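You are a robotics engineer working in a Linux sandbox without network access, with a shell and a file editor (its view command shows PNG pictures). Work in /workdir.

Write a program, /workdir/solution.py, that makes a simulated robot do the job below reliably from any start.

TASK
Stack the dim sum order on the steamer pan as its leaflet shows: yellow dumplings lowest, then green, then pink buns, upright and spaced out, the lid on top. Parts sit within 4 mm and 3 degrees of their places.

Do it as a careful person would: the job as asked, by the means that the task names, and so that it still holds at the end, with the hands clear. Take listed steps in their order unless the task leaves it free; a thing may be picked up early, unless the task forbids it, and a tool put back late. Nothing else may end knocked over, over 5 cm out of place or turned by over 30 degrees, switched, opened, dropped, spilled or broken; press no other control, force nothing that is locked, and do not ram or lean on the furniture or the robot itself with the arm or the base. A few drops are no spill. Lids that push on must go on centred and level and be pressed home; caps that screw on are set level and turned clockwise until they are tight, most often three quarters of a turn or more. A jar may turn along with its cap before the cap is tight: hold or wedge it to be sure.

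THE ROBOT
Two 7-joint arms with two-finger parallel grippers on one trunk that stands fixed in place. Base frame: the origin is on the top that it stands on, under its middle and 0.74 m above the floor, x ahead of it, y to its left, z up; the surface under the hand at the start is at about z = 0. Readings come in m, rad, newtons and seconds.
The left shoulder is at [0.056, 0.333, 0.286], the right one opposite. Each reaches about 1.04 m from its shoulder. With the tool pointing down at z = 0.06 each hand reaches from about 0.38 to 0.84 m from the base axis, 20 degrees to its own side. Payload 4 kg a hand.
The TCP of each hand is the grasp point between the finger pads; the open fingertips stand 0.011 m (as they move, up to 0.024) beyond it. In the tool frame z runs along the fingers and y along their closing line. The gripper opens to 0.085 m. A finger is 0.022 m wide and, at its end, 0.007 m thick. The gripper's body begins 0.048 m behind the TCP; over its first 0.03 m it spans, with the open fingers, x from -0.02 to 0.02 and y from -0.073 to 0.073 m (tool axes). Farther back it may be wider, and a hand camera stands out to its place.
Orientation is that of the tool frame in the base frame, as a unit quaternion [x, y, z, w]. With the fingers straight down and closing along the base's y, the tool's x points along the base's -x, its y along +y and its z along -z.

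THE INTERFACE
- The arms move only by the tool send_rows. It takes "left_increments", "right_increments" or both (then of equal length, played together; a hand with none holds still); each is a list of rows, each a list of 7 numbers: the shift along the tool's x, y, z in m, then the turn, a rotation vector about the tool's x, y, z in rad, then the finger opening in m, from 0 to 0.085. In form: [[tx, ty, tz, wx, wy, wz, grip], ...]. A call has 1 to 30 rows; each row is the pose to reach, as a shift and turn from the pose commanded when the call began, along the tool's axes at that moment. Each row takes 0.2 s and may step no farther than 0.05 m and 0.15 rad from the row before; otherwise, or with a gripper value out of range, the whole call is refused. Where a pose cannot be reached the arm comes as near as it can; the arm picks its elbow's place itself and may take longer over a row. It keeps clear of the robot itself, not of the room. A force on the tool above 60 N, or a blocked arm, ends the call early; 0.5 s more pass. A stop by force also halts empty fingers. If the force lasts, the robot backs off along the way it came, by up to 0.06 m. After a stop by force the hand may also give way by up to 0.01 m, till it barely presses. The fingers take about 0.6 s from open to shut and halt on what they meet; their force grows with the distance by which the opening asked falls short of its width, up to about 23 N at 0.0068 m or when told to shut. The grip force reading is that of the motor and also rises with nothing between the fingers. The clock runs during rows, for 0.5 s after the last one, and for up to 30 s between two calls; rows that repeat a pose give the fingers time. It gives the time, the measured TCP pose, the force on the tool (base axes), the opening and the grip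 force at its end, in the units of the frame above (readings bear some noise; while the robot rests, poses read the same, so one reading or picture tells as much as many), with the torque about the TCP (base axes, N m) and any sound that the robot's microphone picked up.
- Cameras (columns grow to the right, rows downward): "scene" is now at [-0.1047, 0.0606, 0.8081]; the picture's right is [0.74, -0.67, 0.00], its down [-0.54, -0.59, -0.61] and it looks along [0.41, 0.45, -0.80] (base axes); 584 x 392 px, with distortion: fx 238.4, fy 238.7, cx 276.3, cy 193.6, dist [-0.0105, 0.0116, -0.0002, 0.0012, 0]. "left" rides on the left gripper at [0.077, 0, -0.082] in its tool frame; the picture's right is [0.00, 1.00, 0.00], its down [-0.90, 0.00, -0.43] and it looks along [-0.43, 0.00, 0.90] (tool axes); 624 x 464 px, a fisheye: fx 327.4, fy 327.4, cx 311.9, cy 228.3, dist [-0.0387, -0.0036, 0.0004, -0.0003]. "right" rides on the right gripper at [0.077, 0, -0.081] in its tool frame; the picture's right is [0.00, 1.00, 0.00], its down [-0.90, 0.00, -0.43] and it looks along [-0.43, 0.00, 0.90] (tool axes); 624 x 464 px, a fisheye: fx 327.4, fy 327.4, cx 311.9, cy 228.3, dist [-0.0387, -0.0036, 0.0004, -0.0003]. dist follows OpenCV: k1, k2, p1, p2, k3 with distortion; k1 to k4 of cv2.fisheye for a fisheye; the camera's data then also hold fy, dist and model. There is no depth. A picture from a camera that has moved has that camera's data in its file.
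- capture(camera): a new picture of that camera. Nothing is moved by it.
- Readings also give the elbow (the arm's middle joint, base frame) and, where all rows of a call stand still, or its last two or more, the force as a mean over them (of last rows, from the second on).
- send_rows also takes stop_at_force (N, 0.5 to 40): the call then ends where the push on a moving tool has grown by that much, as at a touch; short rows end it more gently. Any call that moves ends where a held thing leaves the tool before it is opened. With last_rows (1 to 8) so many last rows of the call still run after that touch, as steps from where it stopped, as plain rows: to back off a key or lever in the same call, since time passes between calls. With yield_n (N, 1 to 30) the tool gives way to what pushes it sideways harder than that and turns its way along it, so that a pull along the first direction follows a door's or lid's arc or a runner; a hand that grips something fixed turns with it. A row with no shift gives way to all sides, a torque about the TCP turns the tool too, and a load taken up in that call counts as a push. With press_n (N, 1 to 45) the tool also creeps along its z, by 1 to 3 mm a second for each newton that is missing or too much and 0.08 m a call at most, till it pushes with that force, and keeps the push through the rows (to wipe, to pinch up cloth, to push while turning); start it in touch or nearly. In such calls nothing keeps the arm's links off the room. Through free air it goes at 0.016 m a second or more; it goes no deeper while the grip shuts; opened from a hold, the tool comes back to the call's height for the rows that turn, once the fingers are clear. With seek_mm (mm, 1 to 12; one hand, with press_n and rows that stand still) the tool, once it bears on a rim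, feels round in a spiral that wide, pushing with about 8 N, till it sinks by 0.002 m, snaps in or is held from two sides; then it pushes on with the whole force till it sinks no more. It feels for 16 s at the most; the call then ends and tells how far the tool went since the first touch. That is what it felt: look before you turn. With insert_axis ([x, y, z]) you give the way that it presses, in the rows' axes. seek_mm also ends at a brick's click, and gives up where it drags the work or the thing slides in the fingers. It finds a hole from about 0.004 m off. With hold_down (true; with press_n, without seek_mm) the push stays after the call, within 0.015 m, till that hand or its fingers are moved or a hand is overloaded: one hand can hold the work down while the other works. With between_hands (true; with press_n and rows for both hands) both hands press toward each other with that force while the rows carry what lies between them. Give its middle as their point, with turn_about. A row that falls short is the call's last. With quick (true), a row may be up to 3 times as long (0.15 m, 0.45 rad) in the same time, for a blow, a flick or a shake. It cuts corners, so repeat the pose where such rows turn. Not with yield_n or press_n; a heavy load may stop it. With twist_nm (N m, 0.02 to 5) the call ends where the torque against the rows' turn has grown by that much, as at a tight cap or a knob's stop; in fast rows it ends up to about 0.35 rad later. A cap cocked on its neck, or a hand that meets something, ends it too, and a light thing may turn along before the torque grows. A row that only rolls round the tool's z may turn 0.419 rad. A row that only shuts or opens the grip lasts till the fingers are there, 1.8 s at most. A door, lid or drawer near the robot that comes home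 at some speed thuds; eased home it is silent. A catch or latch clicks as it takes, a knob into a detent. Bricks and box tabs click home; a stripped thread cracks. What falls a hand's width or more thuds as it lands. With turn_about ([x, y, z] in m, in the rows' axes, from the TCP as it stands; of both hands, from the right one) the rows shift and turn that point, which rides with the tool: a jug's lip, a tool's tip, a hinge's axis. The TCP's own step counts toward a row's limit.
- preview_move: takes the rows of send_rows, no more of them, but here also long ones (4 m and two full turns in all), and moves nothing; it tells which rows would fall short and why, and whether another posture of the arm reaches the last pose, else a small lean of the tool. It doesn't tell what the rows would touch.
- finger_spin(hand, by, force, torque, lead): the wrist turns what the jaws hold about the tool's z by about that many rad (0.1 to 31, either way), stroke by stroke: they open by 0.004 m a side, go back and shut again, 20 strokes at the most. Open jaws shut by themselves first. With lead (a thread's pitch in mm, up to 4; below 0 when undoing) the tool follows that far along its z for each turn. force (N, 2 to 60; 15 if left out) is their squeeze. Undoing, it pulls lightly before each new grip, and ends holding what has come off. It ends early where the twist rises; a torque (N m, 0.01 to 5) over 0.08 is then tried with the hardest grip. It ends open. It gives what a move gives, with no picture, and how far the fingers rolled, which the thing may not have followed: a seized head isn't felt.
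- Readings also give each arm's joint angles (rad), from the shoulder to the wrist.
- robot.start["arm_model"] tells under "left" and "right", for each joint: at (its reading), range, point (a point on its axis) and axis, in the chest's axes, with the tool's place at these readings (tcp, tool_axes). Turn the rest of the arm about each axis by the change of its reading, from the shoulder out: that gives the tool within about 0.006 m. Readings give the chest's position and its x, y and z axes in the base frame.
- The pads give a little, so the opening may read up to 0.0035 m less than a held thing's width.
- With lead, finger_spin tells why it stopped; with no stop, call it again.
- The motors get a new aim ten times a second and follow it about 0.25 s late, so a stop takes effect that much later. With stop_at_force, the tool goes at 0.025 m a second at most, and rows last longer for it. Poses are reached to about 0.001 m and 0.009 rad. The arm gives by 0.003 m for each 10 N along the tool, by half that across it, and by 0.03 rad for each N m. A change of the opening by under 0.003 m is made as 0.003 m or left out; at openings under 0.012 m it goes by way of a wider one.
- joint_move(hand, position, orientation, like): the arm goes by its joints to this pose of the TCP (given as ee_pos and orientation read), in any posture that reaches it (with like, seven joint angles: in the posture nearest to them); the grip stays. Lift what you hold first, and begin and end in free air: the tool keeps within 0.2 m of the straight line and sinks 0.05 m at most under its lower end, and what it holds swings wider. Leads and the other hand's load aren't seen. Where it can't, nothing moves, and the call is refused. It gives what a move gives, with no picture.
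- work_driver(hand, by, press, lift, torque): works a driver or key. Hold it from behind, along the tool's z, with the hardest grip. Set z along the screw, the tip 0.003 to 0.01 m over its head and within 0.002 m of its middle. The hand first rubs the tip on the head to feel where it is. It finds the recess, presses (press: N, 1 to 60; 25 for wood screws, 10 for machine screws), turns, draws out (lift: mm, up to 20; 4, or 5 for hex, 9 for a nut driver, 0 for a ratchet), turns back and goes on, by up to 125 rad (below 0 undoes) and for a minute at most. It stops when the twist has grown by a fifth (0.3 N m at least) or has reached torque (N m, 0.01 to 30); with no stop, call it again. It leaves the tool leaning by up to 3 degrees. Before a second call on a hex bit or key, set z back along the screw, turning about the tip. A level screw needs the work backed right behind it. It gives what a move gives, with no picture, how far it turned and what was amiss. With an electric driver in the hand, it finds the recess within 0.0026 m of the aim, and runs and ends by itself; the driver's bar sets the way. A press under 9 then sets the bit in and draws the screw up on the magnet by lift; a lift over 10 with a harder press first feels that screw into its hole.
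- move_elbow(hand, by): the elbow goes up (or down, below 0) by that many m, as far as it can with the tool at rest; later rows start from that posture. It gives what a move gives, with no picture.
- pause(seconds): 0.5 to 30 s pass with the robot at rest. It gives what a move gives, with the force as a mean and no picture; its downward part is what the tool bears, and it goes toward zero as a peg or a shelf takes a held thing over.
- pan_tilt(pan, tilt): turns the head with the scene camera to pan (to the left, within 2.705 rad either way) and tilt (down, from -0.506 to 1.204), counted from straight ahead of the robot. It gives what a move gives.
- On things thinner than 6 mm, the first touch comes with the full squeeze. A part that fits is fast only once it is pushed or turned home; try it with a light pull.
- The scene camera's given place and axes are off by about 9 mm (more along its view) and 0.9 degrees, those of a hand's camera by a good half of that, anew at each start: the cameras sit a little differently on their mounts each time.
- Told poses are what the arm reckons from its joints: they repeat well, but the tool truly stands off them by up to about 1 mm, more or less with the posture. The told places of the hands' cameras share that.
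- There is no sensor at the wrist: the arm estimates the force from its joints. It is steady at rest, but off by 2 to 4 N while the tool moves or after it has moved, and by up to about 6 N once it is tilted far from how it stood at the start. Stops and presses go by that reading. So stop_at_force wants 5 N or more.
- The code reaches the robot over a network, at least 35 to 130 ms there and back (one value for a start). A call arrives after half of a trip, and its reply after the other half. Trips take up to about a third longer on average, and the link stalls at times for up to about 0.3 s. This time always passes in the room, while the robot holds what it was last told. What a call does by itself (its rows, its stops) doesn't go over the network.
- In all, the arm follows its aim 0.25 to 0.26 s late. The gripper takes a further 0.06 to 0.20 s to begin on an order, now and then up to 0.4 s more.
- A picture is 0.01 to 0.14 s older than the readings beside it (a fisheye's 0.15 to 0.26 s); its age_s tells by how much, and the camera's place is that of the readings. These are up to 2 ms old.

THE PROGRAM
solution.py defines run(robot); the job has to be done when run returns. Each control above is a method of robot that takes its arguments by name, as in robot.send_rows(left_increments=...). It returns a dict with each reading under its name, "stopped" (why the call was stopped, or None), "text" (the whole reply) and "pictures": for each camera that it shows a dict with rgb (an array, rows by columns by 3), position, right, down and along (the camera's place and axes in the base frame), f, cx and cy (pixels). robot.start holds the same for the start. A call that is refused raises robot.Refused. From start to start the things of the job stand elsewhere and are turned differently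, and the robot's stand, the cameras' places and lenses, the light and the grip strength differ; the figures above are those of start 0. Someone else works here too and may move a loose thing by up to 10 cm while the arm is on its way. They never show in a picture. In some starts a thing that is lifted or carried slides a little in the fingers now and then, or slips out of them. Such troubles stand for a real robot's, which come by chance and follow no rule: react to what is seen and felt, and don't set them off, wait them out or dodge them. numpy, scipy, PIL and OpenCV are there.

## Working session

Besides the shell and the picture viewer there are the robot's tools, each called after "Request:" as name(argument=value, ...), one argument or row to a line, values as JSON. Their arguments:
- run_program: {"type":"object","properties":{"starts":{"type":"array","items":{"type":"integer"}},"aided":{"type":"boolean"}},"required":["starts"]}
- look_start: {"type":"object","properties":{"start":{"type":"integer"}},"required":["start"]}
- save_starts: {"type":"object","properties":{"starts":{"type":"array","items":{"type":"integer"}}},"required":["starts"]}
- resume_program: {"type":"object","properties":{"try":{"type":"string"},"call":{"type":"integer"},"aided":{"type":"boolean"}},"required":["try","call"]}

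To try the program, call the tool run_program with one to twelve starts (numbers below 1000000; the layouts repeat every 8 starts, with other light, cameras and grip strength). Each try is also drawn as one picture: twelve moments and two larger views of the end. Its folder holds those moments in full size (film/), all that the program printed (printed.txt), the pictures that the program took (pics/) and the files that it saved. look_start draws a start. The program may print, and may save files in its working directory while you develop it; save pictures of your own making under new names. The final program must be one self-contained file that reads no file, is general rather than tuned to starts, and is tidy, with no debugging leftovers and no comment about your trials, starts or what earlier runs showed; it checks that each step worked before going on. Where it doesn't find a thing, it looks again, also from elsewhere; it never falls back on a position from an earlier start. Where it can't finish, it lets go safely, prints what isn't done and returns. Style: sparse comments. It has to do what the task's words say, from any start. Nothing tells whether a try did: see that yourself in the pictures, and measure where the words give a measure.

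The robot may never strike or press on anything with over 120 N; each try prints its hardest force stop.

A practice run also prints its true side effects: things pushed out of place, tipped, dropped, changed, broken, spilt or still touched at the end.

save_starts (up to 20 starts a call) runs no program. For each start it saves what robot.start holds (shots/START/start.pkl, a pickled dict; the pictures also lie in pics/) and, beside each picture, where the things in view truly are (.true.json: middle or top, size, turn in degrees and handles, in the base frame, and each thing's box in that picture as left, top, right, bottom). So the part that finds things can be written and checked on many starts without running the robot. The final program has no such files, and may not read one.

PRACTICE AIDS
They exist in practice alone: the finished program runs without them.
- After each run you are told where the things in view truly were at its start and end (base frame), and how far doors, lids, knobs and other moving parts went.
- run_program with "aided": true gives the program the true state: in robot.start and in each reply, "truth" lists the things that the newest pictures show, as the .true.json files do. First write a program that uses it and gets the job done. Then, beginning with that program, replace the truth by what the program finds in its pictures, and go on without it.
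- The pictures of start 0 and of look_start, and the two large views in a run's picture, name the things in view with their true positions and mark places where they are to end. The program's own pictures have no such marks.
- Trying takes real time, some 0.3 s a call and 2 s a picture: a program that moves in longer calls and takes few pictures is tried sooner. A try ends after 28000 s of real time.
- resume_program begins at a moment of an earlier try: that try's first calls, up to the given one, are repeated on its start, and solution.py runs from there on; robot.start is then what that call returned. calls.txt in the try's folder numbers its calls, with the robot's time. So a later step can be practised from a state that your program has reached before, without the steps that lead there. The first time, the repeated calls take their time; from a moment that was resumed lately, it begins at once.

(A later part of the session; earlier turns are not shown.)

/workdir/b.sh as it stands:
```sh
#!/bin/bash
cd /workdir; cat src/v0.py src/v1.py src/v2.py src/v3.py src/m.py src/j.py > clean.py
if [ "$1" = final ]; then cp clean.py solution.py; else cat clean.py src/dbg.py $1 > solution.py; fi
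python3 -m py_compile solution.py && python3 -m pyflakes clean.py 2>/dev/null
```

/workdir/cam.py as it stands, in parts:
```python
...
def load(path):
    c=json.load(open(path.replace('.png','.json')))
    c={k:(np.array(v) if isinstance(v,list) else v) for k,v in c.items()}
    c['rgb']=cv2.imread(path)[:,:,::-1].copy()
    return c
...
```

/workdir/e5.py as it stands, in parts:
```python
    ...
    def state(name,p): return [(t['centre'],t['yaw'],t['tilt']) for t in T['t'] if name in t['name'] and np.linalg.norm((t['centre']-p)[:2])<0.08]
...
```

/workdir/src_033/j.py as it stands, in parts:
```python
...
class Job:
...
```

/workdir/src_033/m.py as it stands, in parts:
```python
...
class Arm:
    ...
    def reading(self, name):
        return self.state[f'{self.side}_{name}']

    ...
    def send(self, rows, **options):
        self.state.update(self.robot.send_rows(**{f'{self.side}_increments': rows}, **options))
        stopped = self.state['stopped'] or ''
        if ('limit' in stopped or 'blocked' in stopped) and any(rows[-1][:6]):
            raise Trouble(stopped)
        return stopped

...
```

```bash
cd /workdir; ls runs | sed 's/_start.*//' | uniq -c | tr '\n' ' '; echo; for e in 11 12 13 14 15; do echo "--- e$e"; cat e$e.py | cut -c1-200 | head -32; done | head -150
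```

```text
      1 002       1 003       1 004       1 005       1 006       3 008       1 009       6 010       3 011       7 012       6 013       2 014       8 015       4 016       2 017       2 018       4 019       5 020      10 021       1 022       1 023       4 024       5 025       1 026       5 027       1 028       9 029       2 030       1 031       4 032       3 033      11 034 
--- e11

def run(robot):
    job=Job(robot); arm=job.arms[0]; rng=np.random.default_rng(int(np.asarray(robot.start['pictures']['scene']['rgb']).sum()))
    K={'yellow':YELLOW,'green':GREEN,'pink':PINK}
    job.take_arm(arm,[np.array([.55,.5,0])]); arm.go([.5,.62,.36],level(1.0),within=.02); arm.raise_elbow(); arm.view()
    arm.set_grip(0,4); S=arm.reading('grip_force'); arm.set_grip(.05)
    for t in job.state['truth']:
        n=_name(t); c=np.array(t['centre'])
        if n in K: job.loose.append(Thing(K[n],at(c,.016)))
        elif n=='lid': job.loose.append(Thing(LID,at(c,.0325)))
        elif n=='basket': job.loose.append(Thing(BASKET,at(c,.068)))
        elif n=='pan': job.loose.append(Thing(PAN,at(c,.052)))
    foods=[t for t in job.loose if isinstance(t.shape,Dumpling)]; off=rng.integers(60); cnt={}; REC=[]
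    def cur(k,p):
        ts=[u for u in job.state['truth'] if _name(u)==k.name]
        u=min(ts,key=lambda u:flat(u['centre'],p)); return np.array(u['centre'])-UP*u['size'][2]/2,u['tilt']
    stops=[]; old=Arm.send
    def send(self,rows,**k):
        r=old(self,rows,**k)
        if r: stops.append('c' if not any(rows[0][:6]) else 'M')
        return r
    Arm.send=send
    def one(o):
        arm.grip=o; arm.send([[0]*6+[o]]); return round((k.width-arm.reading('opening'))*1e3,1),arm.reading('grip_force')
    t0=job.state['time_s']; r=robot.pan_tilt(pan=job.state['head pan, tilt'][0],tilt=job.state['head pan, tilt'][1]); job.state.update(r); print('pan_tilt',r['time_s']-t0)
    f=[f for f in foods if f.shape is PINK][1]; k=PINK
    yaws,leans=grid(YAWS,np.arange(0,.51,.05)); A=pose(yaws,leans); P=job.pinch(k,f.centre,A)
    cost=job.cost(P,A,hand_balls(.07),job.solids(f),.008)+job.turning(P,A)+arm.strain(P+.07*UP,A)+5*leans
    A=A[cost.argmin()]; arm.grip=k.width+.012; p=job.pinch(k,f.centre,A)
    job.travel(p+.06*UP,A); arm.go(p,A,.012,within=.0007)
    for rep in range(21):
        st=[4.5,12,28][rep%3]
--- e12

def run(robot):
    job=Job(robot); arm=job.arms[0]; rng=np.random.default_rng(int(np.asarray(robot.start['pictures']['scene']['rgb']).sum()))
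    K={'yellow':YELLOW,'green':GREEN,'pink':PINK}
    job.take_arm(arm,[np.array([.55,.5,0])]); arm.go([.5,.62,.36],level(1.0),within=.02); arm.raise_elbow(); arm.view()
    arm.set_grip(0,4); S=arm.reading('grip_force'); arm.set_grip(.05)
    for t in job.state['truth']:
        n=_name(t); c=np.array(t['centre'])
        if n in K: job.loose.append(Thing(K[n],at(c,.016)))
        elif n=='lid': job.loose.append(Thing(LID,at(c,.0325)))
        elif n=='basket': job.loose.append(Thing(BASKET,at(c,.068)))
        elif n=='pan': job.loose.append(Thing(PAN,at(c,.052)))
    foods=[t for t in job.loose if isinstance(t.shape,Dumpling)]; off=rng.integers(60); cnt={}; REC=[]
    def cur(k,p):
        ts=[u for u in job.state['truth'] if _name(u)==k.name]
        u=min(ts,key=lambda u:flat(u['centre'],p)); return np.array(u['centre'])-UP*u['size'][2]/2,u['tilt']
    stops=[]; old=Arm.send
    def send(self,rows,**k):
        r=old(self,rows,**k)
        if r: stops.append('c' if not any(rows[0][:6]) else 'M')
        return r
    Arm.send=send
    def one(o):
        arm.grip=o; arm.send([[0]*6+[o]]); return round((k.width-arm.reading('opening'))*1e3,1),arm.reading('grip_force')
    def rd(): return round(job.state['time_s']-t0,2),round((k.width-arm.reading('opening'))*1e3,1),arm.reading('grip_force')
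    try:
      for f in foods[::-1]:
        k=f.shape
        yaws,leans=grid(YAWS,np.arange(0,.51,.05)); A=pose(yaws,leans); P=job.pinch(k,f.centre,A)
        cost=job.cost(P,A,hand_balls(k.width+.028),job.solids(f),.008)+job.turning(P,A)+arm.strain(P+.07*UP,A)+5*leans
        if cost.min()>100: continue
        A=A[cost.argmin()]; arm.grip=k.width+.012
--- e13

def run(robot):
    job=Job(robot); arm=job.arms[0]; rng=np.random.default_rng(int(np.asarray(robot.start['pictures']['scene']['rgb']).sum()))
    K={'yellow':YELLOW,'green':GREEN,'pink':PINK}
    job.take_arm(arm,[np.array([.55,.5,0])]); arm.go([.5,.62,.36],level(1.0),within=.02); arm.raise_elbow(); arm.view()
    arm.set_grip(0,4); S=arm.reading('grip_force'); arm.set_grip(.05)
    for t in job.state['truth']:
        n=_name(t); c=np.array(t['centre'])
        if n in K: job.loose.append(Thing(K[n],at(c,.016)))
        elif n=='lid': job.loose.append(Thing(LID,at(c,.0325)))
        elif n=='basket': job.loose.append(Thing(BASKET,at(c,.068)))
        elif n=='pan': job.loose.append(Thing(PAN,at(c,.052)))
    foods=[t for t in job.loose if isinstance(t.shape,Dumpling)]; off=rng.integers(60); cnt={}; REC=[]
    def cur(k,p):
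        ts=[u for u in job.state['truth'] if _name(u)==k.name]
        u=min(ts,key=lambda u:flat(u['centre'],p)); return np.array(u['centre'])-UP*u['size'][2]/2,u['tilt']
    stops=[]; old=Arm.send
    def send(self,rows,**k):
        r=old(self,rows,**k)
        if r: stops.append('c' if not any(rows[0][:6]) else 'M')
        return r
    Arm.send=send
    def one(o):
        arm.grip=o; arm.send([[0]*6+[o]]); return round((k.width-arm.reading('opening'))*1e3,1),arm.reading('grip_force')
    V=VARIANTS
    try:
      for i,f in enumerate(foods):
        k=f.shape; d,st=V[(i+off)%len(V)]; cnt[k.name]=cnt.get(k.name,0)+1
        yaws,leans=grid(YAWS,np.arange(0,.51,.05)); A=pose(yaws,leans); P=job.pinch(k,f.centre,A)
        cost=job.cost(P,A,hand_balls(k.width+.012),job.solids(f),.008)+job.turning(P,A)+arm.strain(P+.07*UP,A)+5*leans
        A0=A[cost.argmin()]; arm.grip=k.width+.012
        job.travel(job.pinch(k,f.centre,A0)+.06*UP,A0); arm.view()
--- e14

def run(robot):
    job=Job(robot); arm=job.arm=job.arms[0]
    arm.go([.56,.33,.33],arm.axes,within=.01); arm.view()
    T=lambda n:[u for u in job.state['truth'] if _name(u)==n]
    P=np.array(T('pan')[0]['centre']); Y=np.radians(T('pan')[0]['yaw'])
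    def snap():
        b=sorted([u for u in T('basket') if flat(u['centre'],P)<.02],key=lambda u:u['centre'][2])
        ys=[u for u in T('yellow') if flat(u['centre'],P)<.07]
        f=lambda u:'%+d,%+d,%d|%+d'%(*np.round((np.array(u['centre'])-at(P,0))*1e3),u['yaw']-np.degrees(Y))+('t%d'%u['tilt'] if u['tilt'] else '')
        return ' '.join(map(f,b)),' '.join(map(f,ys))
    last=[snap()]; print(len(T('basket')),last[0])
    def note(tag):
        s=snap()
        if s!=last[0]: OUT.append('%s %s %s'%(tag,s[0],'Y '+s[1] if s[1]!=last[0][1] else ''))
        last[0]=s
    B=np.array([.600,.128,.068]); A=level(np.radians(15)); off=A[:,1]*WALL_RADIUS*(1 if A[1,1]>0 else -1)-.002*UP
    A=min((level(np.radians(15)),level(np.radians(195))),key=lambda a:arm.strain(B+off,a))
    arm.grip=.03; arm.go(B+off+.12*UP,A); arm.raise_elbow(); arm.go(B+off,A,.015); arm.set_grip(0,3); arm.go(B+off+.13*UP,A,.02)
    S=at(P,.150)+off
    def down(d,tag,force=True):
        arm.go(S+d+.027*UP,A,.025); note(tag+' over'); arm.go(S+d+.011*UP,A,.008,within=.0006); note(tag+' 11')
        r=arm.touch(S+d-.003*UP,6); note(tag+' touch'); OUT.append('   %s %s %s'%(r,_r(arm.position-S-d),arm.reading('contact_force')))
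        arm.set_grip(.022,3); note(tag+' open')
    try:
      for k,(d,e) in enumerate([((0,0),(0,0)),((0,0),(0,1.5)),((0,0),(0,-1.5)),((2,0),(0,0)),((0,2),(0,0)),((0,-2),(0,-1.5)),((-3,0),(0,0)),((0,3),(0,1)),((0,0),(0,0))]):
        d=np.array([*d,0])*1e-3; e=np.array([*e,0])*1e-3; OUT.append('--- %s %s'%(_r(d),_r(e)))
        down(d,'')
        arm.go(S+d+e,A); arm.set_grip(.03); note('regrip pose'); arm.set_grip(0,3); note('shut')
        arm.go(arm.position+.03*UP,step=.012,within=.004); note('lift')
    except Trouble as t: print(t)
    open('notes.txt','w').write('\n'.join(OUT)+'\n')
--- e15

def run(robot):
    job=Job(robot); arm=job.arm=job.arms[0]; rng=np.random.default_rng(1)
    arm.go([.56,.33,.33],arm.axes,within=.01); arm.view()
    T=lambda n:[u for u in job.state['truth'] if _name(u)==n]
    P=np.array(T('pan')[0]['centre']); Y=np.radians(T('pan')[0]['yaw'])
    def snap():
        b=sorted([u for u in T('basket') if flat(u['centre'],P)<.02],key=lambda u:u['centre'][2])
        ys=[u for u in T('yellow') if flat(u['centre'],P)<.07]
        return np.array([[*(np.array(u['centre'])-at(P,0))*1e3,u['yaw']] for u in b+ys])
    B=np.array([.600,.128,.068]); A=level(np.radians(15)); off=A[:,1]*WALL_RADIUS*(1 if A[1,1]>0 else -1)-.002*UP
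    A=min((level(np.radians(15)),level(np.radians(195))),key=lambda a:arm.strain(B+off,a))
    arm.grip=.03; arm.go(B+off+.12*UP,A); arm.raise_elbow(); arm.go(B+off,A,.015); arm.set_grip(0,3); arm.go(B+off+.13*UP,A,.02)
    S=at(P,.150)+off; arm.go(S+.027*UP,A,.025); REC=[]
    try:
      for k in range(60):
        v=k%5; s=snap(); d=at(s[0,:2]*.5-s[1,:2]+rng.normal(0,.5,2),0)*1e-3
```

```bash
cd /workdir; tail -n +33 e12.py | cut -c1-220; echo ----; tail -n +33 e13.py | cut -c1-260; for d in runs/018* ; do echo $d; head -c 900 $d/printed.txt; done; for d in runs/019*; do echo $d; head -c 700 $d/printed.txt; [ -f $d/notes.txt ] && head -c 900 $d/notes.txt; break; done; for d in runs/020*; do echo $d; head -c 800 $d/printed.txt; done
```

```text
        job.travel(job.pinch(k,f.centre,A)+.06*UP,A); arm.view(); job.state.update(robot.pause(seconds=3)); c,tilt=cur(k,f.centre)
        if flat(c,f.centre)>.004: f.centre=c; continue
        p=job.pinch(k,c,A); arm.go(p,A,.012,within=.0007)
        for rep in range(14 if k is YELLOW else 44):
            mode=MODES[rng.integers(len(MODES))]; d=DS[rng.integers(len(DS))]; stops.clear()
            st={'s3':3.2,'s4':4.5,'s12':12,'s28':28,'made':3,'ramp':8,'saf':8,'two':4.5}[mode]
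            o=k.width-d*1e-3
            if st<8: one(k.width+.009)
            a=one(o+st*1e-3); t0=job.state['time_s']; stops.append('|')
            if mode=='made': o=o+.0007
            arm.grip=o
            if mode=='ramp': arm.send([[0]*6+[x] for x in np.linspace(o+.008,o,9)[1:]])
            elif mode=='saf': arm.send([[0,0,.0003,0,0,0,o]],stop_at_force=20)
            else: arm.send([[0]*6+[o]]*(2 if mode=='two' else 1))
            b=rd(); stops.append('|'); arm.send([[0,0,float((p-arm.position)@A[:,2])+.0002*(-1)**rep,0,0,0,o]]); b2=rd()
            REC.append(dict(S=S,name=k.name[0]+str(foods.index(f)),d=d,mode=mode,a=a,b=b,b2=b2,stops=''.join(stops)))
            c2,tilt=cur(k,c)
            if tilt>4 or flat(c2,c)>.005: break
        arm.set_grip(k.width+.012); arm.go(p+.06*UP,A,within=.004)
    except Trouble as t: print(t)
    pickle.dump(REC,open('rec.pkl','wb'))
MODES=['s3','s4','s12','s28','made','ramp','saf','two']; DS=[0,1,2]
----
        for rep in range(6 if k is YELLOW else 3):
            c,tilt=cur(k,f.centre); A=turn(rng.uniform(-.15,.15)*UP)@A0
            if tilt>5 or abs(c[2]-.016)>.003 or flat(c,f.centre)>.012: break
            p=job.pinch(k,at(c,.016)+rng.normal(0,.0005,3)*[1,1,0],A); stops.clear()
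            arm.grip=k.width+.012; arm.go(p,A,.012,within=.0007)
            def nudge():
                o=arm.reading('opening')
                for j in range(4):
                    r=one(o-(st+.3*j)*1e-3)
                    if o-arm.reading('opening')>.001: break
                    stops.append('r')
                return r
            for sub in range(3):
                stops.clear(); one(k.width+.009); one(k.width+(6-d)*1e-3); a=nudge(); stops.append('|'); b=nudge()
                if sub<2:
                    arm.send([[0,0,.0002*(-1)**sub,0,0,0,arm.grip]]); b2=round((k.width-arm.reading('opening'))*1e3,1),arm.reading('grip_force')
                    REC.append(dict(S=S,name=k.name[0]+str(cnt[k.name]),d=d,st=st,a=a,b=b,b2=b2,z=1,e=[0,0,0],t=0,stops=''.join(stops)))
            arm.go(p+.04*UP,A,.012,within=.004); b2=round((k.width-arm.reading('opening'))*1e3,1),arm.reading('grip_force'); z=cur(k,c)[0][2]-c[2]
            if z>.02: arm.go(p+[-.04,-.03,.06],turn(.25*UP)@A,.03,within=.004)
            arm.go(p+.012*UP,A,.03,within=.001)
            c2,t2=cur(k,c); e=(c2-c-(arm.position-p))*1e3
            REC.append(dict(S=S,name=k.name[0]+str(cnt[k.name]),d=d,st=st,a=a,b=b,b2=b2,z=z,e=e,t=t2,stops=''.join(stops)))
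            if e[2]<-8: arm.set_grip(k.width+.012); continue
            arm.go(p+.0008*UP,A,.005,within=.001); arm.set_grip(k.width+.008)
        arm.go(arm.position+.06*UP,within=.004)
    except Trouble as t: print(t)
    pickle.dump(REC,open('rec.pkl','wb'))
VARIANTS=[(2,2.1),(2.6,2.1),(3.2,2.1)]
runs/018_start10
pan_tilt 1.0
['stopped', 'text', 'taken', 'truth', 'pictures'] ['position', 'right', 'down', 'along', 'f', 'cx', 'cy', 'fy', 'dist', 'model', 'age_s', 'rgb']
runs/018_start44
pan_tilt 1.1999999999999993
['stopped', 'text', 'taken', 'truth', 'pictures'] ['position', 'right', 'down', 'along', 'f', 'cx', 'cy', 'fy', 'dist', 'model', 'age_s', 'rgb']
runs/019_start10
runs/020_start10
runs/020_start36
the left hand cannot reach [0.711 0.68  0.045]
runs/020_start43
runs/020_start44
runs/020_start8
```

```bash
cd /workdir; cat > t33.py <<'E'
import pickle,glob,numpy as np
for d in sorted(glob.glob('runs/020*')):
    R=pickle.load(open(d+'/rec.pkl','rb')); print(d,'S',R[0]['S'])
    for n in sorted({r['name'] for r in R}):
        if n[0]!='y': continue
        X=[r for r in R if r['name']==n]; a=np.array([[*r['a'],*r['b'],*r['b2']] for r in X])
        L=[r for r in X if r['z']!=1]
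        print(' ',n,'d',X[0]['d'],len(X),'a %.1f±%.1f F%.1f | b %.1f±%.1f F%.1f±%.1f max%.1f | b2 %.1f±%.1f F%.1f max%.1f'%(a[:,0].mean(),a[:,0].std(),a[:,1].mean(),a[:,2].mean(),a[:,2].std(),a[:,3].mean(),a[:,3].std(),a[:,3].max(),a[:,4].mean(),a[:,4].std(),a[:,5].mean(),a[:,5].max()),'miss',sum(r['z']<.02 for r in L),'/',len(L))
R=[r for d in glob.glob('runs/019*') for r in pickle.load(open(d+'/rec.pkl','rb'))]
for d in (0,2):
  for m in sorted({r['mode'] for r in R}):
    a=np.array([[*r['b'][1:],*r['b2'][1:]] for r in R if r['mode']==m and r['d']==d]); print(d,m,len(a),a.mean(0).round(1),a.std(0).round(1),a.max(0))
E
python3 t33.py
```

```text
runs/020_start10 S 20.3
  y1 d 2 18 a -1.0±0.3 F0.2 | b 1.3±0.3 F1.2±0.5 max2.0 | b2 1.4±0.3 F1.0 max1.8 miss 0 / 6
  y2 d 2.6 18 a -0.4±0.3 F0.2 | b 1.9±0.3 F0.8±0.4 max1.5 | b2 2.0±0.3 F0.8 max1.5 miss 0 / 6
  y3 d 3.2 18 a 0.1±0.2 F0.4 | b 2.4±0.4 F1.4±0.5 max2.2 | b2 2.5±0.4 F0.9 max1.5 miss 0 / 6
  y4 d 2 18 a -1.1±0.3 F0.1 | b 1.4±0.3 F0.8±0.4 max1.3 | b2 1.4±0.3 F0.7 max1.6 miss 0 / 6Traceback (most recent call last):
  File "/workdir/t33.py", line 3, in <module>
    R=pickle.load(open(d+'/rec.pkl','rb')); print(d,'S',R[0]['S'])
                                                        ~^^^
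IndexError: list index out of range
```

```bash
cd /workdir; sed -i "s/print(d,'S',R\[0\]\['S'\])/print(d,'S',R and R[0]['S'])/" t33.py; python3 t33.py | tail -n +6
```

```text
runs/020_start36 S []
runs/020_start43 S 33.1
  y1 d 3.2 18 a 0.0±0.3 F0.1 | b 2.7±0.6 F0.6±0.4 max1.8 | b2 2.7±0.6 F0.8 max1.7 miss 0 / 6
  y2 d 2 18 a -1.1±0.3 F0.1 | b 1.6±0.4 F1.2±0.3 max1.6 | b2 1.6±0.3 F1.0 max1.7 miss 0 / 6
  y3 d 2.6 18 a -0.5±0.3 F0.1 | b 2.2±0.3 F1.0±0.6 max2.4 | b2 2.2±0.3 F1.2 max2.3 miss 0 / 6
  y4 d 3.2 18 a 0.1±0.3 F0.1 | b 2.4±0.4 F0.9±0.4 max1.5 | b2 2.4±0.5 F1.0 max1.8 miss 0 / 6
runs/020_start44 S 29.4
  y1 d 2.6 18 a -0.6±0.3 F0.4 | b 1.9±0.4 F1.5±0.5 max2.5 | b2 1.9±0.4 F1.7 max2.3 miss 0 / 6
  y2 d 3.2 18 a -0.2±0.3 F0.6 | b 2.1±0.3 F1.9±0.4 max2.4 | b2 2.1±0.3 F2.0 max2.8 miss 0 / 6
  y3 d 2 18 a -1.0±0.2 F0.1 | b 1.5±0.3 F1.0±0.3 max1.4 | b2 1.5±0.3 F1.0 max1.6 miss 0 / 6
  y4 d 2.6 18 a -0.7±0.3 F0.6 | b 1.6±0.2 F1.7±0.4 max2.2 | b2 1.6±0.1 F1.8 max2.5 miss 0 / 6
runs/020_start8 S 15.4
  y1 d 2 18 a -1.0±0.3 F0.1 | b 1.3±0.3 F1.2±0.3 max1.8 | b2 1.4±0.3 F0.9 max1.5 miss 0 / 6
  y2 d 2.6 18 a -0.5±0.3 F0.3 | b 1.8±0.4 F1.0±0.5 max1.8 | b2 1.8±0.5 F0.9 max1.7 miss 0 / 6
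  y3 d 3.2 18 a 0.0±0.1 F0.4 | b 2.1±0.6 F2.4±3.8 max17.7 | b2 1.5±2.2 F0.9 max1.5 miss 0 / 6
  y4 d 2 18 a -1.1±0.3 F0.1 | b 1.3±0.3 F1.1±0.3 max1.8 | b2 1.3±0.3 F1.0 max1.4 miss 0 / 6
0 made 52 [-0.2  0.2 -0.2  0.2] [0.5 0.3 0.5 0.3] [0.4 1.3 0.4 1.2]
0 ramp 55 [-0.3  0.4 -0.3  0.4] [0.9 0.4 0.9 0.4] [0.9 1.8 0.9 1.4]
0 s12 64 [-0.2  0.2 -0.2  0.2] [0.3 0.3 0.3 0.3] [0.6 1.4 0.6 1.3]
0 s28 56 [-0.   0.4 -0.   0.3] [0.6 0.6 0.6 0.5] [1.5 2.9 1.4 2.3]
0 s3 57 [-0.2  0.3 -0.2  0.2] [0.3 0.4 0.3 0.3] [0.5 1.2 0.5 1.2]
0 s4 47 [-0.2  0.3 -0.1  0.3] [0.4 0.4 0.4 0.4] [1.5 1.4 1.5 2.2]
0 saf 52 [-0.2  0.3 -0.2  0.3] [0.3 0.4 0.3 0.4] [0.4 1.5 0.4 1.6]
0 two 38 [-0.1  0.2 -0.1  0.1] [0.4 0.3 0.4 0.3] [1.4 1.5 1.4 1.6]
2 made 48 [1.4 0.8 1.4 0.9] [0.3 0.4 0.3 0.5] [2.2 1.9 2.2 2. ]
2 ramp 53 [1.8 1.  1.8 1. ] [0.7 0.7 0.7 0.6] [3.  2.3 3.  2.2]
2 s12 45 [1.8 1.2 1.8 0.9] [0.5 1.8 0.5 0.6] [ 3.3 12.   3.3  3. ]
2 s28 36 [1.9 1.6 1.9 0.9] [0.8 3.1 0.5 0.7] [ 5.8 19.7  3.5  2.4]
2 s3 45 [2.  1.4 1.8 0.9] [1.3 1.9 0.6 0.7] [8.5 9.7 3.7 3.5]
2 s4 48 [2.1 3.  1.9 1.2] [1.  5.5 0.6 0.8] [ 6.7 30.   3.5  2.9]
2 saf 49 [2.1 2.9 1.8 1. ] [1.1 4.6 0.6 0.8] [ 6.1 22.8  3.4  3.5]
2 two 40 [1.9 1.  1.9 1. ] [0.6 0.7 0.6 0.7] [3.4 2.4 3.4 2.9]
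```

```bash
cd /workdir; cat > t33.py <<'E'
import pickle,glob,numpy as np
L=pickle.load(open('runs/034_start77/log.pkl','rb')); print({k for l in L for t in l[2] if 'pork' in t['name'] for k in t})
R=[r for d in glob.glob('runs/020*') for r in pickle.load(open(d+'/rec.pkl','rb'))]
for k in 'ygp':
  for d in (2,2.6,3.2):
    X=[r for r in R if r['name'][0]==k and r['d']==d]; a=np.array([[r['a'][0],r['b'][0],r['b2'][0],r['b'][1]] for r in X])
    print(k,d,len(X),a.mean(0).round(2),a.std(0).round(2),'corr',np.corrcoef(a[:,0],a[:,1])[0,1].round(2),'step',np.percentile(a[:,1]-a[:,0],[0,5,50,95,100]).round(1),'retries',sum('r' in r['stops'].split('|')[0] for r in X),sum('r' in r['stops'].split('|')[1] for r in X))
o={}
for d in sorted(glob.glob('runs/029*')+glob.glob('runs/03[34]*')):
    try: L=pickle.load(open(d+'/log.pkl','rb'))
    except: continue
    x=[round(min((l[4]*1e3-w for w in (31.4,37.1,40.9)),key=lambda e:abs(e+1.4)),1) for l in L if l[0].startswith('set_down')]
    print(d[5:],x)
E
python3 t33.py
```

```text
{'centre', 'size', 'foot_top_z', 'name', 'yaw', 'tilt'}
y 2 108 [-1.05  1.42  1.44  1.06] [0.31 0.32 0.29 0.39] corr 0.71 step [1.4 2.3 2.4 2.9 2.9] retries 16 0
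y 2.6 90 [-0.55  1.88  1.87  1.2 ] [0.32 0.37 0.4  0.58] corr 0.67 step [1.9 1.9 2.4 2.9 3.3] retries 5 0
y 3.2 90 [-0.02  2.34  2.22  1.43] [0.27 0.52 1.15 1.84] corr 0.41 step [0.7 1.3 2.4 2.9 4. ] retries 7 7
g 2 36 [-1.32  1.21  1.19  0.99] [0.32 0.4  0.47 0.51] corr 0.3 step [1.1 1.7 2.5 3.  3. ] retries 5 6
g 2.6 30 [-0.55  1.71  1.78  1.29] [0.33 0.4  0.36 0.51] corr 0.55 step [1.3 1.7 2.3 2.8 3. ] retries 3 3
g 3.2 36 [0.01 2.18 2.2  1.31] [0.29 0.49 0.48 0.63] corr 0.48 step [1.1 1.5 2.3 2.8 3.2] retries 1 1
p 2 36 [-1.24  1.07  1.12  0.94] [0.29 0.46 0.48 0.38] corr 0.66 step [1.2 1.8 2.4 2.8 2.9] retries 5 2
p 2.6 36 [-0.54  1.75  1.8   1.04] [0.37 0.36 0.34 0.49] corr 0.56 step [1.5 1.9 2.3 2.9 2.9] retries 1 4
p 3.2 36 [-0.11  1.92  1.97  1.48] [0.43 0.65 0.59 0.62] corr 0.73 step [1.1 1.3 1.9 2.8 3. ] retries 4 4
029_start10 [-1.0, -1.8, -1.4, -1.0, -1.4, -1.2, -1.2, -1.4, -2.0, -2.0, -2.0]
029_start55 [-2.2, -1.0, -1.4, -1.8, -1.4, -1.4, -1.2, -1.6, -2.0, -1.6]
029_start56 [-1.4, -1.0, -1.8, -0.6, -1.1, -1.1, -1.5, -0.9, -2.1, -2.1]
029_start57 [-1.4, -1.8, -0.6, -1.4, -1.4, -1.5, 0.1, 0.1]
029_start59 [-1.4, -1.4, -1.4, -1.4, 0.1, -1.8, -1.8, -1.7, -2.0, -0.9]
029_start60 [-0.7, -1.0, -0.7, -1.7, -0.8, -1.1, -1.5, -2.0, -1.0, -1.6]
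029_start62 [-1.7, -0.9, -1.4, -0.9, -1.0, -1.8, -1.5, -1.7, -2.0, -2.0]
029_start63 [-1.4, -1.4, -1.4, -1.4, -1.6, -1.6, -1.1, -1.6, -1.6, -2.2]
029_start8 [-1.0, -1.4, -1.4, -1.0, -1.2]
033_start5 [-1.0, -1.0, -0.1, -1.0, -0.7, -1.6, -1.6, -1.0, -2.1, -2.1]
033_start57 [-0.6, -1.0, 0.2, -1.0, -1.5, -0.7, -0.3, -0.5, -0.9, -2.1]
033_start8 [-1.4, 0.1, -1.8, -1.0, -1.2, -1.8, -1.4, -1.6, -1.0, -1.6]
034_start64 [-1.7, -0.6, -0.3, -0.6, 0.0, 0.0, -0.4, -1.4, -1.0, -1.0]
034_start65 [-0.9, -1.4, -1.4, -0.3, -1.0, -1.5, -1.5, -0.9, -2.0, -2.0]
034_start67 [-1.8, -1.8, -0.2, -1.4, -2.3, 0.1, -1.9, -2.1, -2.1, -2.1]
034_start68 [-1.5, -1.5, -1.5, -1.5, -1.4, -2.4, -0.7, -2.1, -0.8, -0.4]
034_start69 []
034_start70 [-1.9, -1.2, -1.2, -1.9, -2.2, -1.5, -2.5, -1.1, -1.7, -2.0, -2.7]
034_start71 [-1.2, -1.2, -1.2, -1.5, -1.1, -1.5, -1.1, -0.6, -2.0, -2.0]
034_start72 [-1.4, -0.2, -0.2, -0.6, -0.7, -1.5, -1.5, -1.3, -2.1, -2.1]
034_start73 [0.1, -1.7, -1.4, -1.7, -2.0, -1.1, -1.4, -1.0, -1.6, -1.6]
034_start75 [-1.0, -1.0, -1.0, -1.0, -1.1, -1.8, -1.4, -1.8, -1.8, -1.8]
034_start77 [-2.1, -1.0, -1.0]
```

```bash
cd /workdir; cat > e20.py <<'E'

def run(robot):
    job=Job(robot); arm=job.arms[0]; rng=np.random.default_rng(1); REC=[]
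    def one(o,n=1,dz=0.):
        t=job.state['time_s']; arm.grip=o*1e-3; arm.send([[0,0,dz,0,0,0,o*1e-3]]*n)
        return round(o,2),round(arm.reading('opening')*1e3,1),arm.reading('grip_force'),round(job.state['time_s']-t,1),job.state['stopped'],job.state['text']
    for k in range(110):
        one(46); o=37+rng.uniform(0,1.5); a=one(o); s=rng.uniform(.8,3.6)
        b=one(o-s); c=one(o-s,1,.001*(-1)**k); d=one(o-s+rng.uniform(-3.5,2.5))
        REC.append((a,b,c,d))
    pickle.dump(REC,open('rec.pkl','wb'))
E
./b.sh e20.py; echo
```

```text
(no output)
```

Request:
run_program(
  starts=[67],
)

```text
start 67: the program ran to its end; ended at 555 s after 550 calls; force stops 0; side effects: none; picture: runs/035_start67/film.png
truly, at the start (base frame, m): dim sum basket middle [0.574, 0.185, 0.04], turned 80.0 degrees; pork dumpling middle [0.702, 0.686, 0.03], turned 80.0 degrees; pork dumpling middle [0.655, 0.77, 0.03], turned 130.0 degrees; pork dumpling middle [0.594, 0.781, 0.03], turned 180.0 degrees; pork dumpling middle [0.458, 0.731, 0.03], turned -130.0 degrees; dim sum basket middle [0.401, 0.207, 0.04], turned 80.0 degrees; chive dumpling middle [0.716, 0.759, 0.032], turned 80.0 degrees; chive dumpling middle [0.58, 0.709, 0.032], turned 130.0 degrees; chive dumpling middle [0.472, 0.803, 0.032], turned 180.0 degrees; dim sum basket middle [0.432, 0.379, 0.04], turned 80.0 degrees; peach bun middle [0.641, 0.697, 0.034], turned 80.0 degrees; peach bun middle [0.519, 0.72, 0.034], turned 130.0 degrees; peach bun middle [0.533, 0.792, 0.034], turned 180.0 degrees; dim sum lid middle [0.466, 0.581, 0.042], turned 80.0 degrees; staff t-shirt middle [0.278, -0.023, 0.044], its own corners (two of the hem, then the upper outer ends)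 [[0.372, -0.031, 0.004], [0.264, -0.04, 0.002], [0.38, 0.09, 0.012], [0.336, -0.094, 0.001]], the middle of its top edge [0.175, 0.029, 0.005], 12% lying open; dim sum leaflet middle [0.248, 0.59, 0.133], turned 79.0 degrees
truly, at the end (base frame, m): dim sum basket middle [0.574, 0.185, 0.04], turned 80.0 degrees; pork dumpling middle [0.702, 0.686, 0.03], turned 80.0 degrees; pork dumpling middle [0.655, 0.77, 0.03], turned 130.0 degrees; pork dumpling middle [0.594, 0.781, 0.03], turned 180.0 degrees; pork dumpling middle [0.458, 0.731, 0.03], turned -130.0 degrees; dim sum basket middle [0.401, 0.207, 0.04], turned 80.0 degrees; chive dumpling middle [0.716, 0.759, 0.032], turned 80.0 degrees; chive dumpling middle [0.58, 0.709, 0.032], turned 130.0 degrees; chive dumpling middle [0.472, 0.803, 0.032], turned 180.0 degrees; dim sum basket middle [0.432, 0.379, 0.04], turned 80.0 degrees; peach bun middle [0.641, 0.697, 0.034], turned 80.0 degrees; peach bun middle [0.519, 0.72, 0.034], turned 130.0 degrees; peach bun middle [0.533, 0.792, 0.034], turned 180.0 degrees; dim sum lid middle [0.466, 0.581, 0.042], turned 80.0 degrees; staff t-shirt middle [0.278, -0.023, 0.044], its own corners (two of the hem, then the upper outer ends) [[0.372, -0.031, 0.004], [0.264, -0.04, 0.002], [0.38, 0.09, 0.012], [0.336, -0.094, 0.001]], the middle of its top edge [0.175, 0.029, 0.005], 12% lying open; dim sum leaflet middle [0.248, 0.59, 0.133], turned 79.0 degrees
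```

```bash
cd /workdir; cat > t34.py <<'E'
import pickle,numpy as np
R=pickle.load(open('runs/035_start67/rec.pkl','rb'))
print(R[0][1][5][:400]); print({x[4] for r in R for x in r}); print({l[:150] for r in R for x in r for l in x[5].split('\n') if 'open' in l and not l.startswith(('left_','right_'))})
e=np.array([r[0][1]-r[0][0] for r in R]); print('first',e.mean().round(2),e.std().round(2),e.min().round(2),e.max().round(2))
R.sort(key=lambda r:r[0][0]-r[1][0])
print('step_cmd step_meas | moved, read-prevcmd | again | 2nd ask-read moved')
for a,b,c,d in R[::2]: print('%.2f %.2f | %.1f %.1f t%.1f | %.1f | %+.1f %+.1f %+.1f'%(a[0]-b[0],a[1]-b[0],a[1]-b[1],a[0]-b[1],b[3],b[1]-c[1],d[0]-c[0],d[0]-c[1],d[1]-c[1]))
E
python3 t34.py
```

```text
time_s: 3.6
left_ee_pos: [0.2095, 0.7815, 0.3053]
left_orientation: [0.0, 1.0, 0.0, 0.0]
left_contact_force: [0.1, 0.1, 0.0]
left_mean force: [0.0, 0.0, 0.01]
left_ft_torque: [-0.01, 0.0, 0.0]
left_opening: 0.0344
left_grip_force: 0.0
left_joint angles: [-0.833, 0.449, 0.674, 1.367, -0.278, 1.421, -1.644]
left_elbow: [0.18, 0.472, 0.663]
right_ee_pos: [0.3751, 0.0261, 0.3173]
right_orientation: [0
{None}
set()
first 0.08 0.29 -0.53 0.67
step_cmd step_meas | moved, read-prevcmd | again | 2nd ask-read moved
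0.82 0.61 | 0.0 0.2 t0.9 | 0.0 | +0.4 -0.2 +0.0
0.86 0.88 | 0.0 -0.0 t0.8 | 0.0 | -3.0 -3.9 -4.0
0.96 1.01 | 0.0 -0.1 t0.8 | 0.0 | +0.3 -0.7 +0.0
0.98 0.73 | 0.0 0.2 t0.8 | 0.0 | +1.4 +0.7 +0.0
0.99 1.55 | 0.0 -0.6 t0.8 | 0.0 | +2.3 +0.7 +0.0
1.03 0.94 | 0.0 0.1 t0.8 | 0.0 | +1.6 +0.7 +0.0
1.12 1.75 | 0.0 -0.6 t0.8 | 0.0 | +0.2 -1.5 +0.0
1.16 1.51 | 0.0 -0.4 t0.8 | 0.0 | -1.2 -2.8 -3.2
1.23 0.78 | 0.0 0.5 t0.8 | 0.0 | -0.6 -1.4 +0.0
1.25 0.99 | 0.0 0.3 t0.8 | 0.0 | +2.2 +1.2 +0.0
1.30 1.66 | 0.0 -0.4 t0.8 | 0.4 | -1.1 -2.4 -2.8
1.34 1.16 | 0.0 0.2 t0.8 | 0.0 | +1.3 +0.2 +0.0
1.39 0.86 | 0.0 0.5 t0.9 | 0.0 | -2.7 -3.6 -3.6
1.48 1.39 | 0.0 0.1 t0.8 | 0.0 | -2.0 -3.4 -3.2
1.52 1.61 | 0.0 -0.1 t0.8 | 0.0 | +1.1 -0.5 +0.0
1.53 1.23 | 0.0 0.3 t0.8 | 0.0 | -1.9 -3.1 -3.2
1.54 1.73 | 0.0 -0.2 t0.8 | 0.0 | -1.0 -2.7 -2.8
1.58 1.90 | 2.8 2.5 t1.3 | 0.0 | -2.7 -1.8 +0.0
1.68 1.81 | 0.0 -0.1 t0.8 | 0.0 | -0.0 -1.9 +0.0
1.81 2.23 | 3.2 2.8 t1.3 | 0.0 | -2.9 -2.0 -2.8
1.85 1.80 | 0.0 0.0 t0.8 | 0.0 | -1.6 -3.4 -2.8
1.88 2.28 | 2.8 2.4 t1.4 | 0.4 | -1.5 -0.5 +0.0
1.90 2.22 | 3.2 2.9 t1.3 | 0.0 | -2.1 -1.1 +0.0
1.93 1.88 | 0.0 0.1 t0.8 | 0.0 | -1.7 -3.6 -4.0
1.96 2.24 | 3.2 2.9 t1.3 | 0.0 | -0.7 +0.2 +0.0
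1.98 1.64 | 0.0 0.3 t1.1 | 0.0 | +0.0 -1.6 +0.0
2.04 2.32 | 2.8 2.5 t1.4 | 0.0 | -2.2 -1.8 +0.0
2.07 1.86 | 0.0 0.2 t0.8 | 0.0 | +2.2 +0.4 +0.0
2.10 2.53 | 2.8 2.4 t1.4 | 0.0 | -3.0 -2.7 -3.2
2.20 2.57 | 2.8 2.4 t1.3 | 0.4 | -3.0 -2.4 -2.8
2.23 2.47 | 2.8 2.6 t1.3 | 0.0 | +1.0 +1.3 +0.0
2.27 2.52 | 2.8 2.5 t1.3 | 0.0 | -2.6 -2.3 -3.2
2.28 2.42 | 2.8 2.7 t1.4 | 0.0 | -0.7 -0.4 -0.4
2.35 2.53 | 2.8 2.6 t1.3 | 0.0 | -0.1 +0.1 +0.0
2.50 2.92 | 2.8 2.4 t1.3 | 0.0 | -3.3 -3.4 -3.2
2.53 2.18 | 2.8 3.2 t1.3 | 0.0 | -3.3 -2.7 -3.2
2.57 2.61 | 2.8 2.8 t1.3 | 0.0 | -1.2 -1.0 +0.0
2.59 2.70 | 2.8 2.7 t1.3 | 0.0 | +1.6 +1.7 +2.8
2.60 2.66 | 3.2 3.1 t1.4 | 0.0 | -1.2 -0.7 +0.0
2.63 2.94 | 3.2 2.9 t1.3 | 0.0 | -0.9 -0.7 +0.0
2.69 2.85 | 3.2 3.0 t1.4 | 0.0 | +2.0 +2.4 +3.2
2.74 3.20 | 2.8 2.3 t1.3 | 0.0 | -0.4 -0.8 +0.0
2.83 2.79 | 3.2 3.2 t1.4 | 0.0 | -0.2 +0.2 +0.0
2.90 2.86 | 2.8 2.8 t1.3 | 0.0 | -1.5 -1.5 +0.0
2.93 2.99 | 3.2 3.1 t1.3 | 0.0 | -3.3 -3.1 -2.8
2.97 2.91 | 2.8 2.9 t1.3 | 0.4 | +1.2 +1.5 +0.0
3.00 2.71 | 2.8 3.1 t1.3 | 0.0 | -1.7 -1.6 +0.0
3.00 3.59 | 3.2 2.6 t1.3 | 0.0 | +2.0 +1.6 +0.0
3.03 3.00 | 2.8 2.8 t1.3 | 0.0 | +0.5 +0.3 +0.0
3.09 3.07 | 2.8 2.8 t1.4 | 0.4 | +0.6 +0.7 +0.0
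3.15 3.67 | 4.0 3.5 t1.4 | 0.0 | +0.9 +1.2 +0.0
3.28 3.04 | 2.8 3.0 t1.3 | 0.0 | +0.5 +0.2 +0.0
3.45 3.08 | 2.8 3.2 t1.3 | 0.0 | -1.4 -1.7 +0.0
3.49 3.98 | 4.0 3.5 t1.4 | 0.0 | -0.3 -0.2 +0.0
3.56 3.95 | 4.0 3.6 t1.4 | 0.0 | -3.5 -3.4 -2.8
```

```bash
cd /workdir; awk '$2>152 && $2<176' runs/034_start67/calls.txt | tr '\n' ';' | sed 's/ s send_rows//g'; echo;  awk '$2>219 && $2<233' runs/034_start77/calls.txt | tr '\n' ';' | sed 's/ s send_rows//g'; echo; awk '$2>300 && $2<312' runs/034_start77/calls.txt | tr '\n' ';' | sed 's/ s send_rows//g'; cat > e21.py <<'E'

def run(robot):
    s=robot.start; print(s.get('time_s'),s.get('left_opening'),s.get('left_grip_force'),s.get('stopped'),s.get('left_contact_force'))
E
./b.sh e21.py; echo
```

```text
100 152.7;101 152.8 s capture;102 154.6;103 154.7 s capture;104 156.4;105 157.2;106 158.0;107 158.9;108 159.8;109 161.2;110 162.7;111 164.8;112 164.8 s capture;113 166.3;114 166.4 s capture;115 168.0;116 168.1 s capture;117 169.7;118 170.7;119 172.1;120 173.4;121 175.4;122 175.5 s capture;
112 220.0;113 220.1 s capture;114 221.8;115 221.9 s capture;116 223.6;117 224.4;118 225.3;119 226.1;120 227.1;121 228.4;122 230.0;123 232.0;124 232.2 s capture;
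183 301.6;184 301.7 s capture;185 303.4;186 304.2;187 305.1;188 305.9;189 306.9;190 308.2;191 309.5;192 311.5;193 311.6 s capture;
```

Request:
resume_program(
  try="034_start77",
  call=122,
  aided=true,
)

```text
start 77: the program ran to its end; ended at 230 s after 0 calls; force stops 0; side effects: dimsum pork1 broken; picture: runs/036_start77/film.png
truly, at the start (base frame, m): dim sum basket middle [0.601, 0.106, 0.04], turned 78.0 degrees; pork dumpling middle [0.738, 0.605, 0.03], turned 79.0 degrees; pork dumpling middle [0.692, 0.69, 0.03], turned 129.0 degrees; pork dumpling middle [0.631, 0.702, 0.03], turned 179.0 degrees; pork dumpling middle [0.495, 0.653, 0.03], turned -131.0 degrees; dim sum basket middle [0.428, 0.13, 0.04], turned 79.0 degrees; chive dumpling middle [0.616, 0.629, 0.032], turned 129.0 degrees; chive dumpling middle [0.509, 0.726, 0.032], turned 179.0 degrees; dim sum basket middle [0.461, 0.302, 0.04], turned 79.0 degrees; peach bun middle [0.677, 0.617, 0.034], turned 79.0 degrees; peach bun middle [0.556, 0.641, 0.034], turned 129.0 degrees; peach bun middle [0.57, 0.714, 0.034], turned 179.0 degrees; dim sum lid middle [0.5, 0.504, 0.042], turned 79.0 degrees; dim sum leaflet middle [0.564, 0.354, 0.089], turned 130.0 degrees; staff t-shirt middle [0.301, -0.097, 0.044], its own corners (two of the hem, then the upper outer ends) [[0.395, -0.106, 0.004], [0.287, -0.113, 0.002], [0.405, 0.014, 0.012], [0.358, -0.169, 0.001]], the middle of its top edge [0.199, -0.043, 0.005], 12% lying open; dim sum board middle [0.569, 0.393, 0.006], turned 79.0 degrees
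truly, at the end (base frame, m): dim sum basket middle [0.601, 0.106, 0.04], turned 78.0 degrees; pork dumpling middle [0.738, 0.605, 0.03], turned 78.0 degrees; pork dumpling middle [0.692, 0.69, 0.03], turned 129.0 degrees; pork dumpling middle [0.631, 0.702, 0.03], turned 179.0 degrees; pork dumpling middle [0.495, 0.653, 0.03], turned -131.0 degrees; dim sum basket middle [0.428, 0.13, 0.04], turned 79.0 degrees; chive dumpling middle [0.616, 0.629, 0.032], turned 129.0 degrees; chive dumpling middle [0.509, 0.726, 0.032], turned 179.0 degrees; dim sum basket middle [0.628, 0.381, 0.073], turned 79.0 degrees; peach bun middle [0.677, 0.617, 0.034], turned 79.0 degrees; peach bun middle [0.556, 0.641, 0.034], turned 129.0 degrees; peach bun middle [0.57, 0.714, 0.034], turned 179.0 degrees; dim sum lid middle [0.5, 0.504, 0.042], turned 79.0 degrees; dim sum tray middle [0.624, 0.665, 0.018], turned 79.0 degrees; steamer pan middle [0.628, 0.381, 0.032], turned 79.0 degrees; dim sum board middle [0.569, 0.393, 0.006], turned 79.0 degrees
230.0 0.03 0.0 stopped in row 1 (left hand): the held thing left the tool; the commanded pose is now the measured one [1.8, 0.1, 3.4]
```

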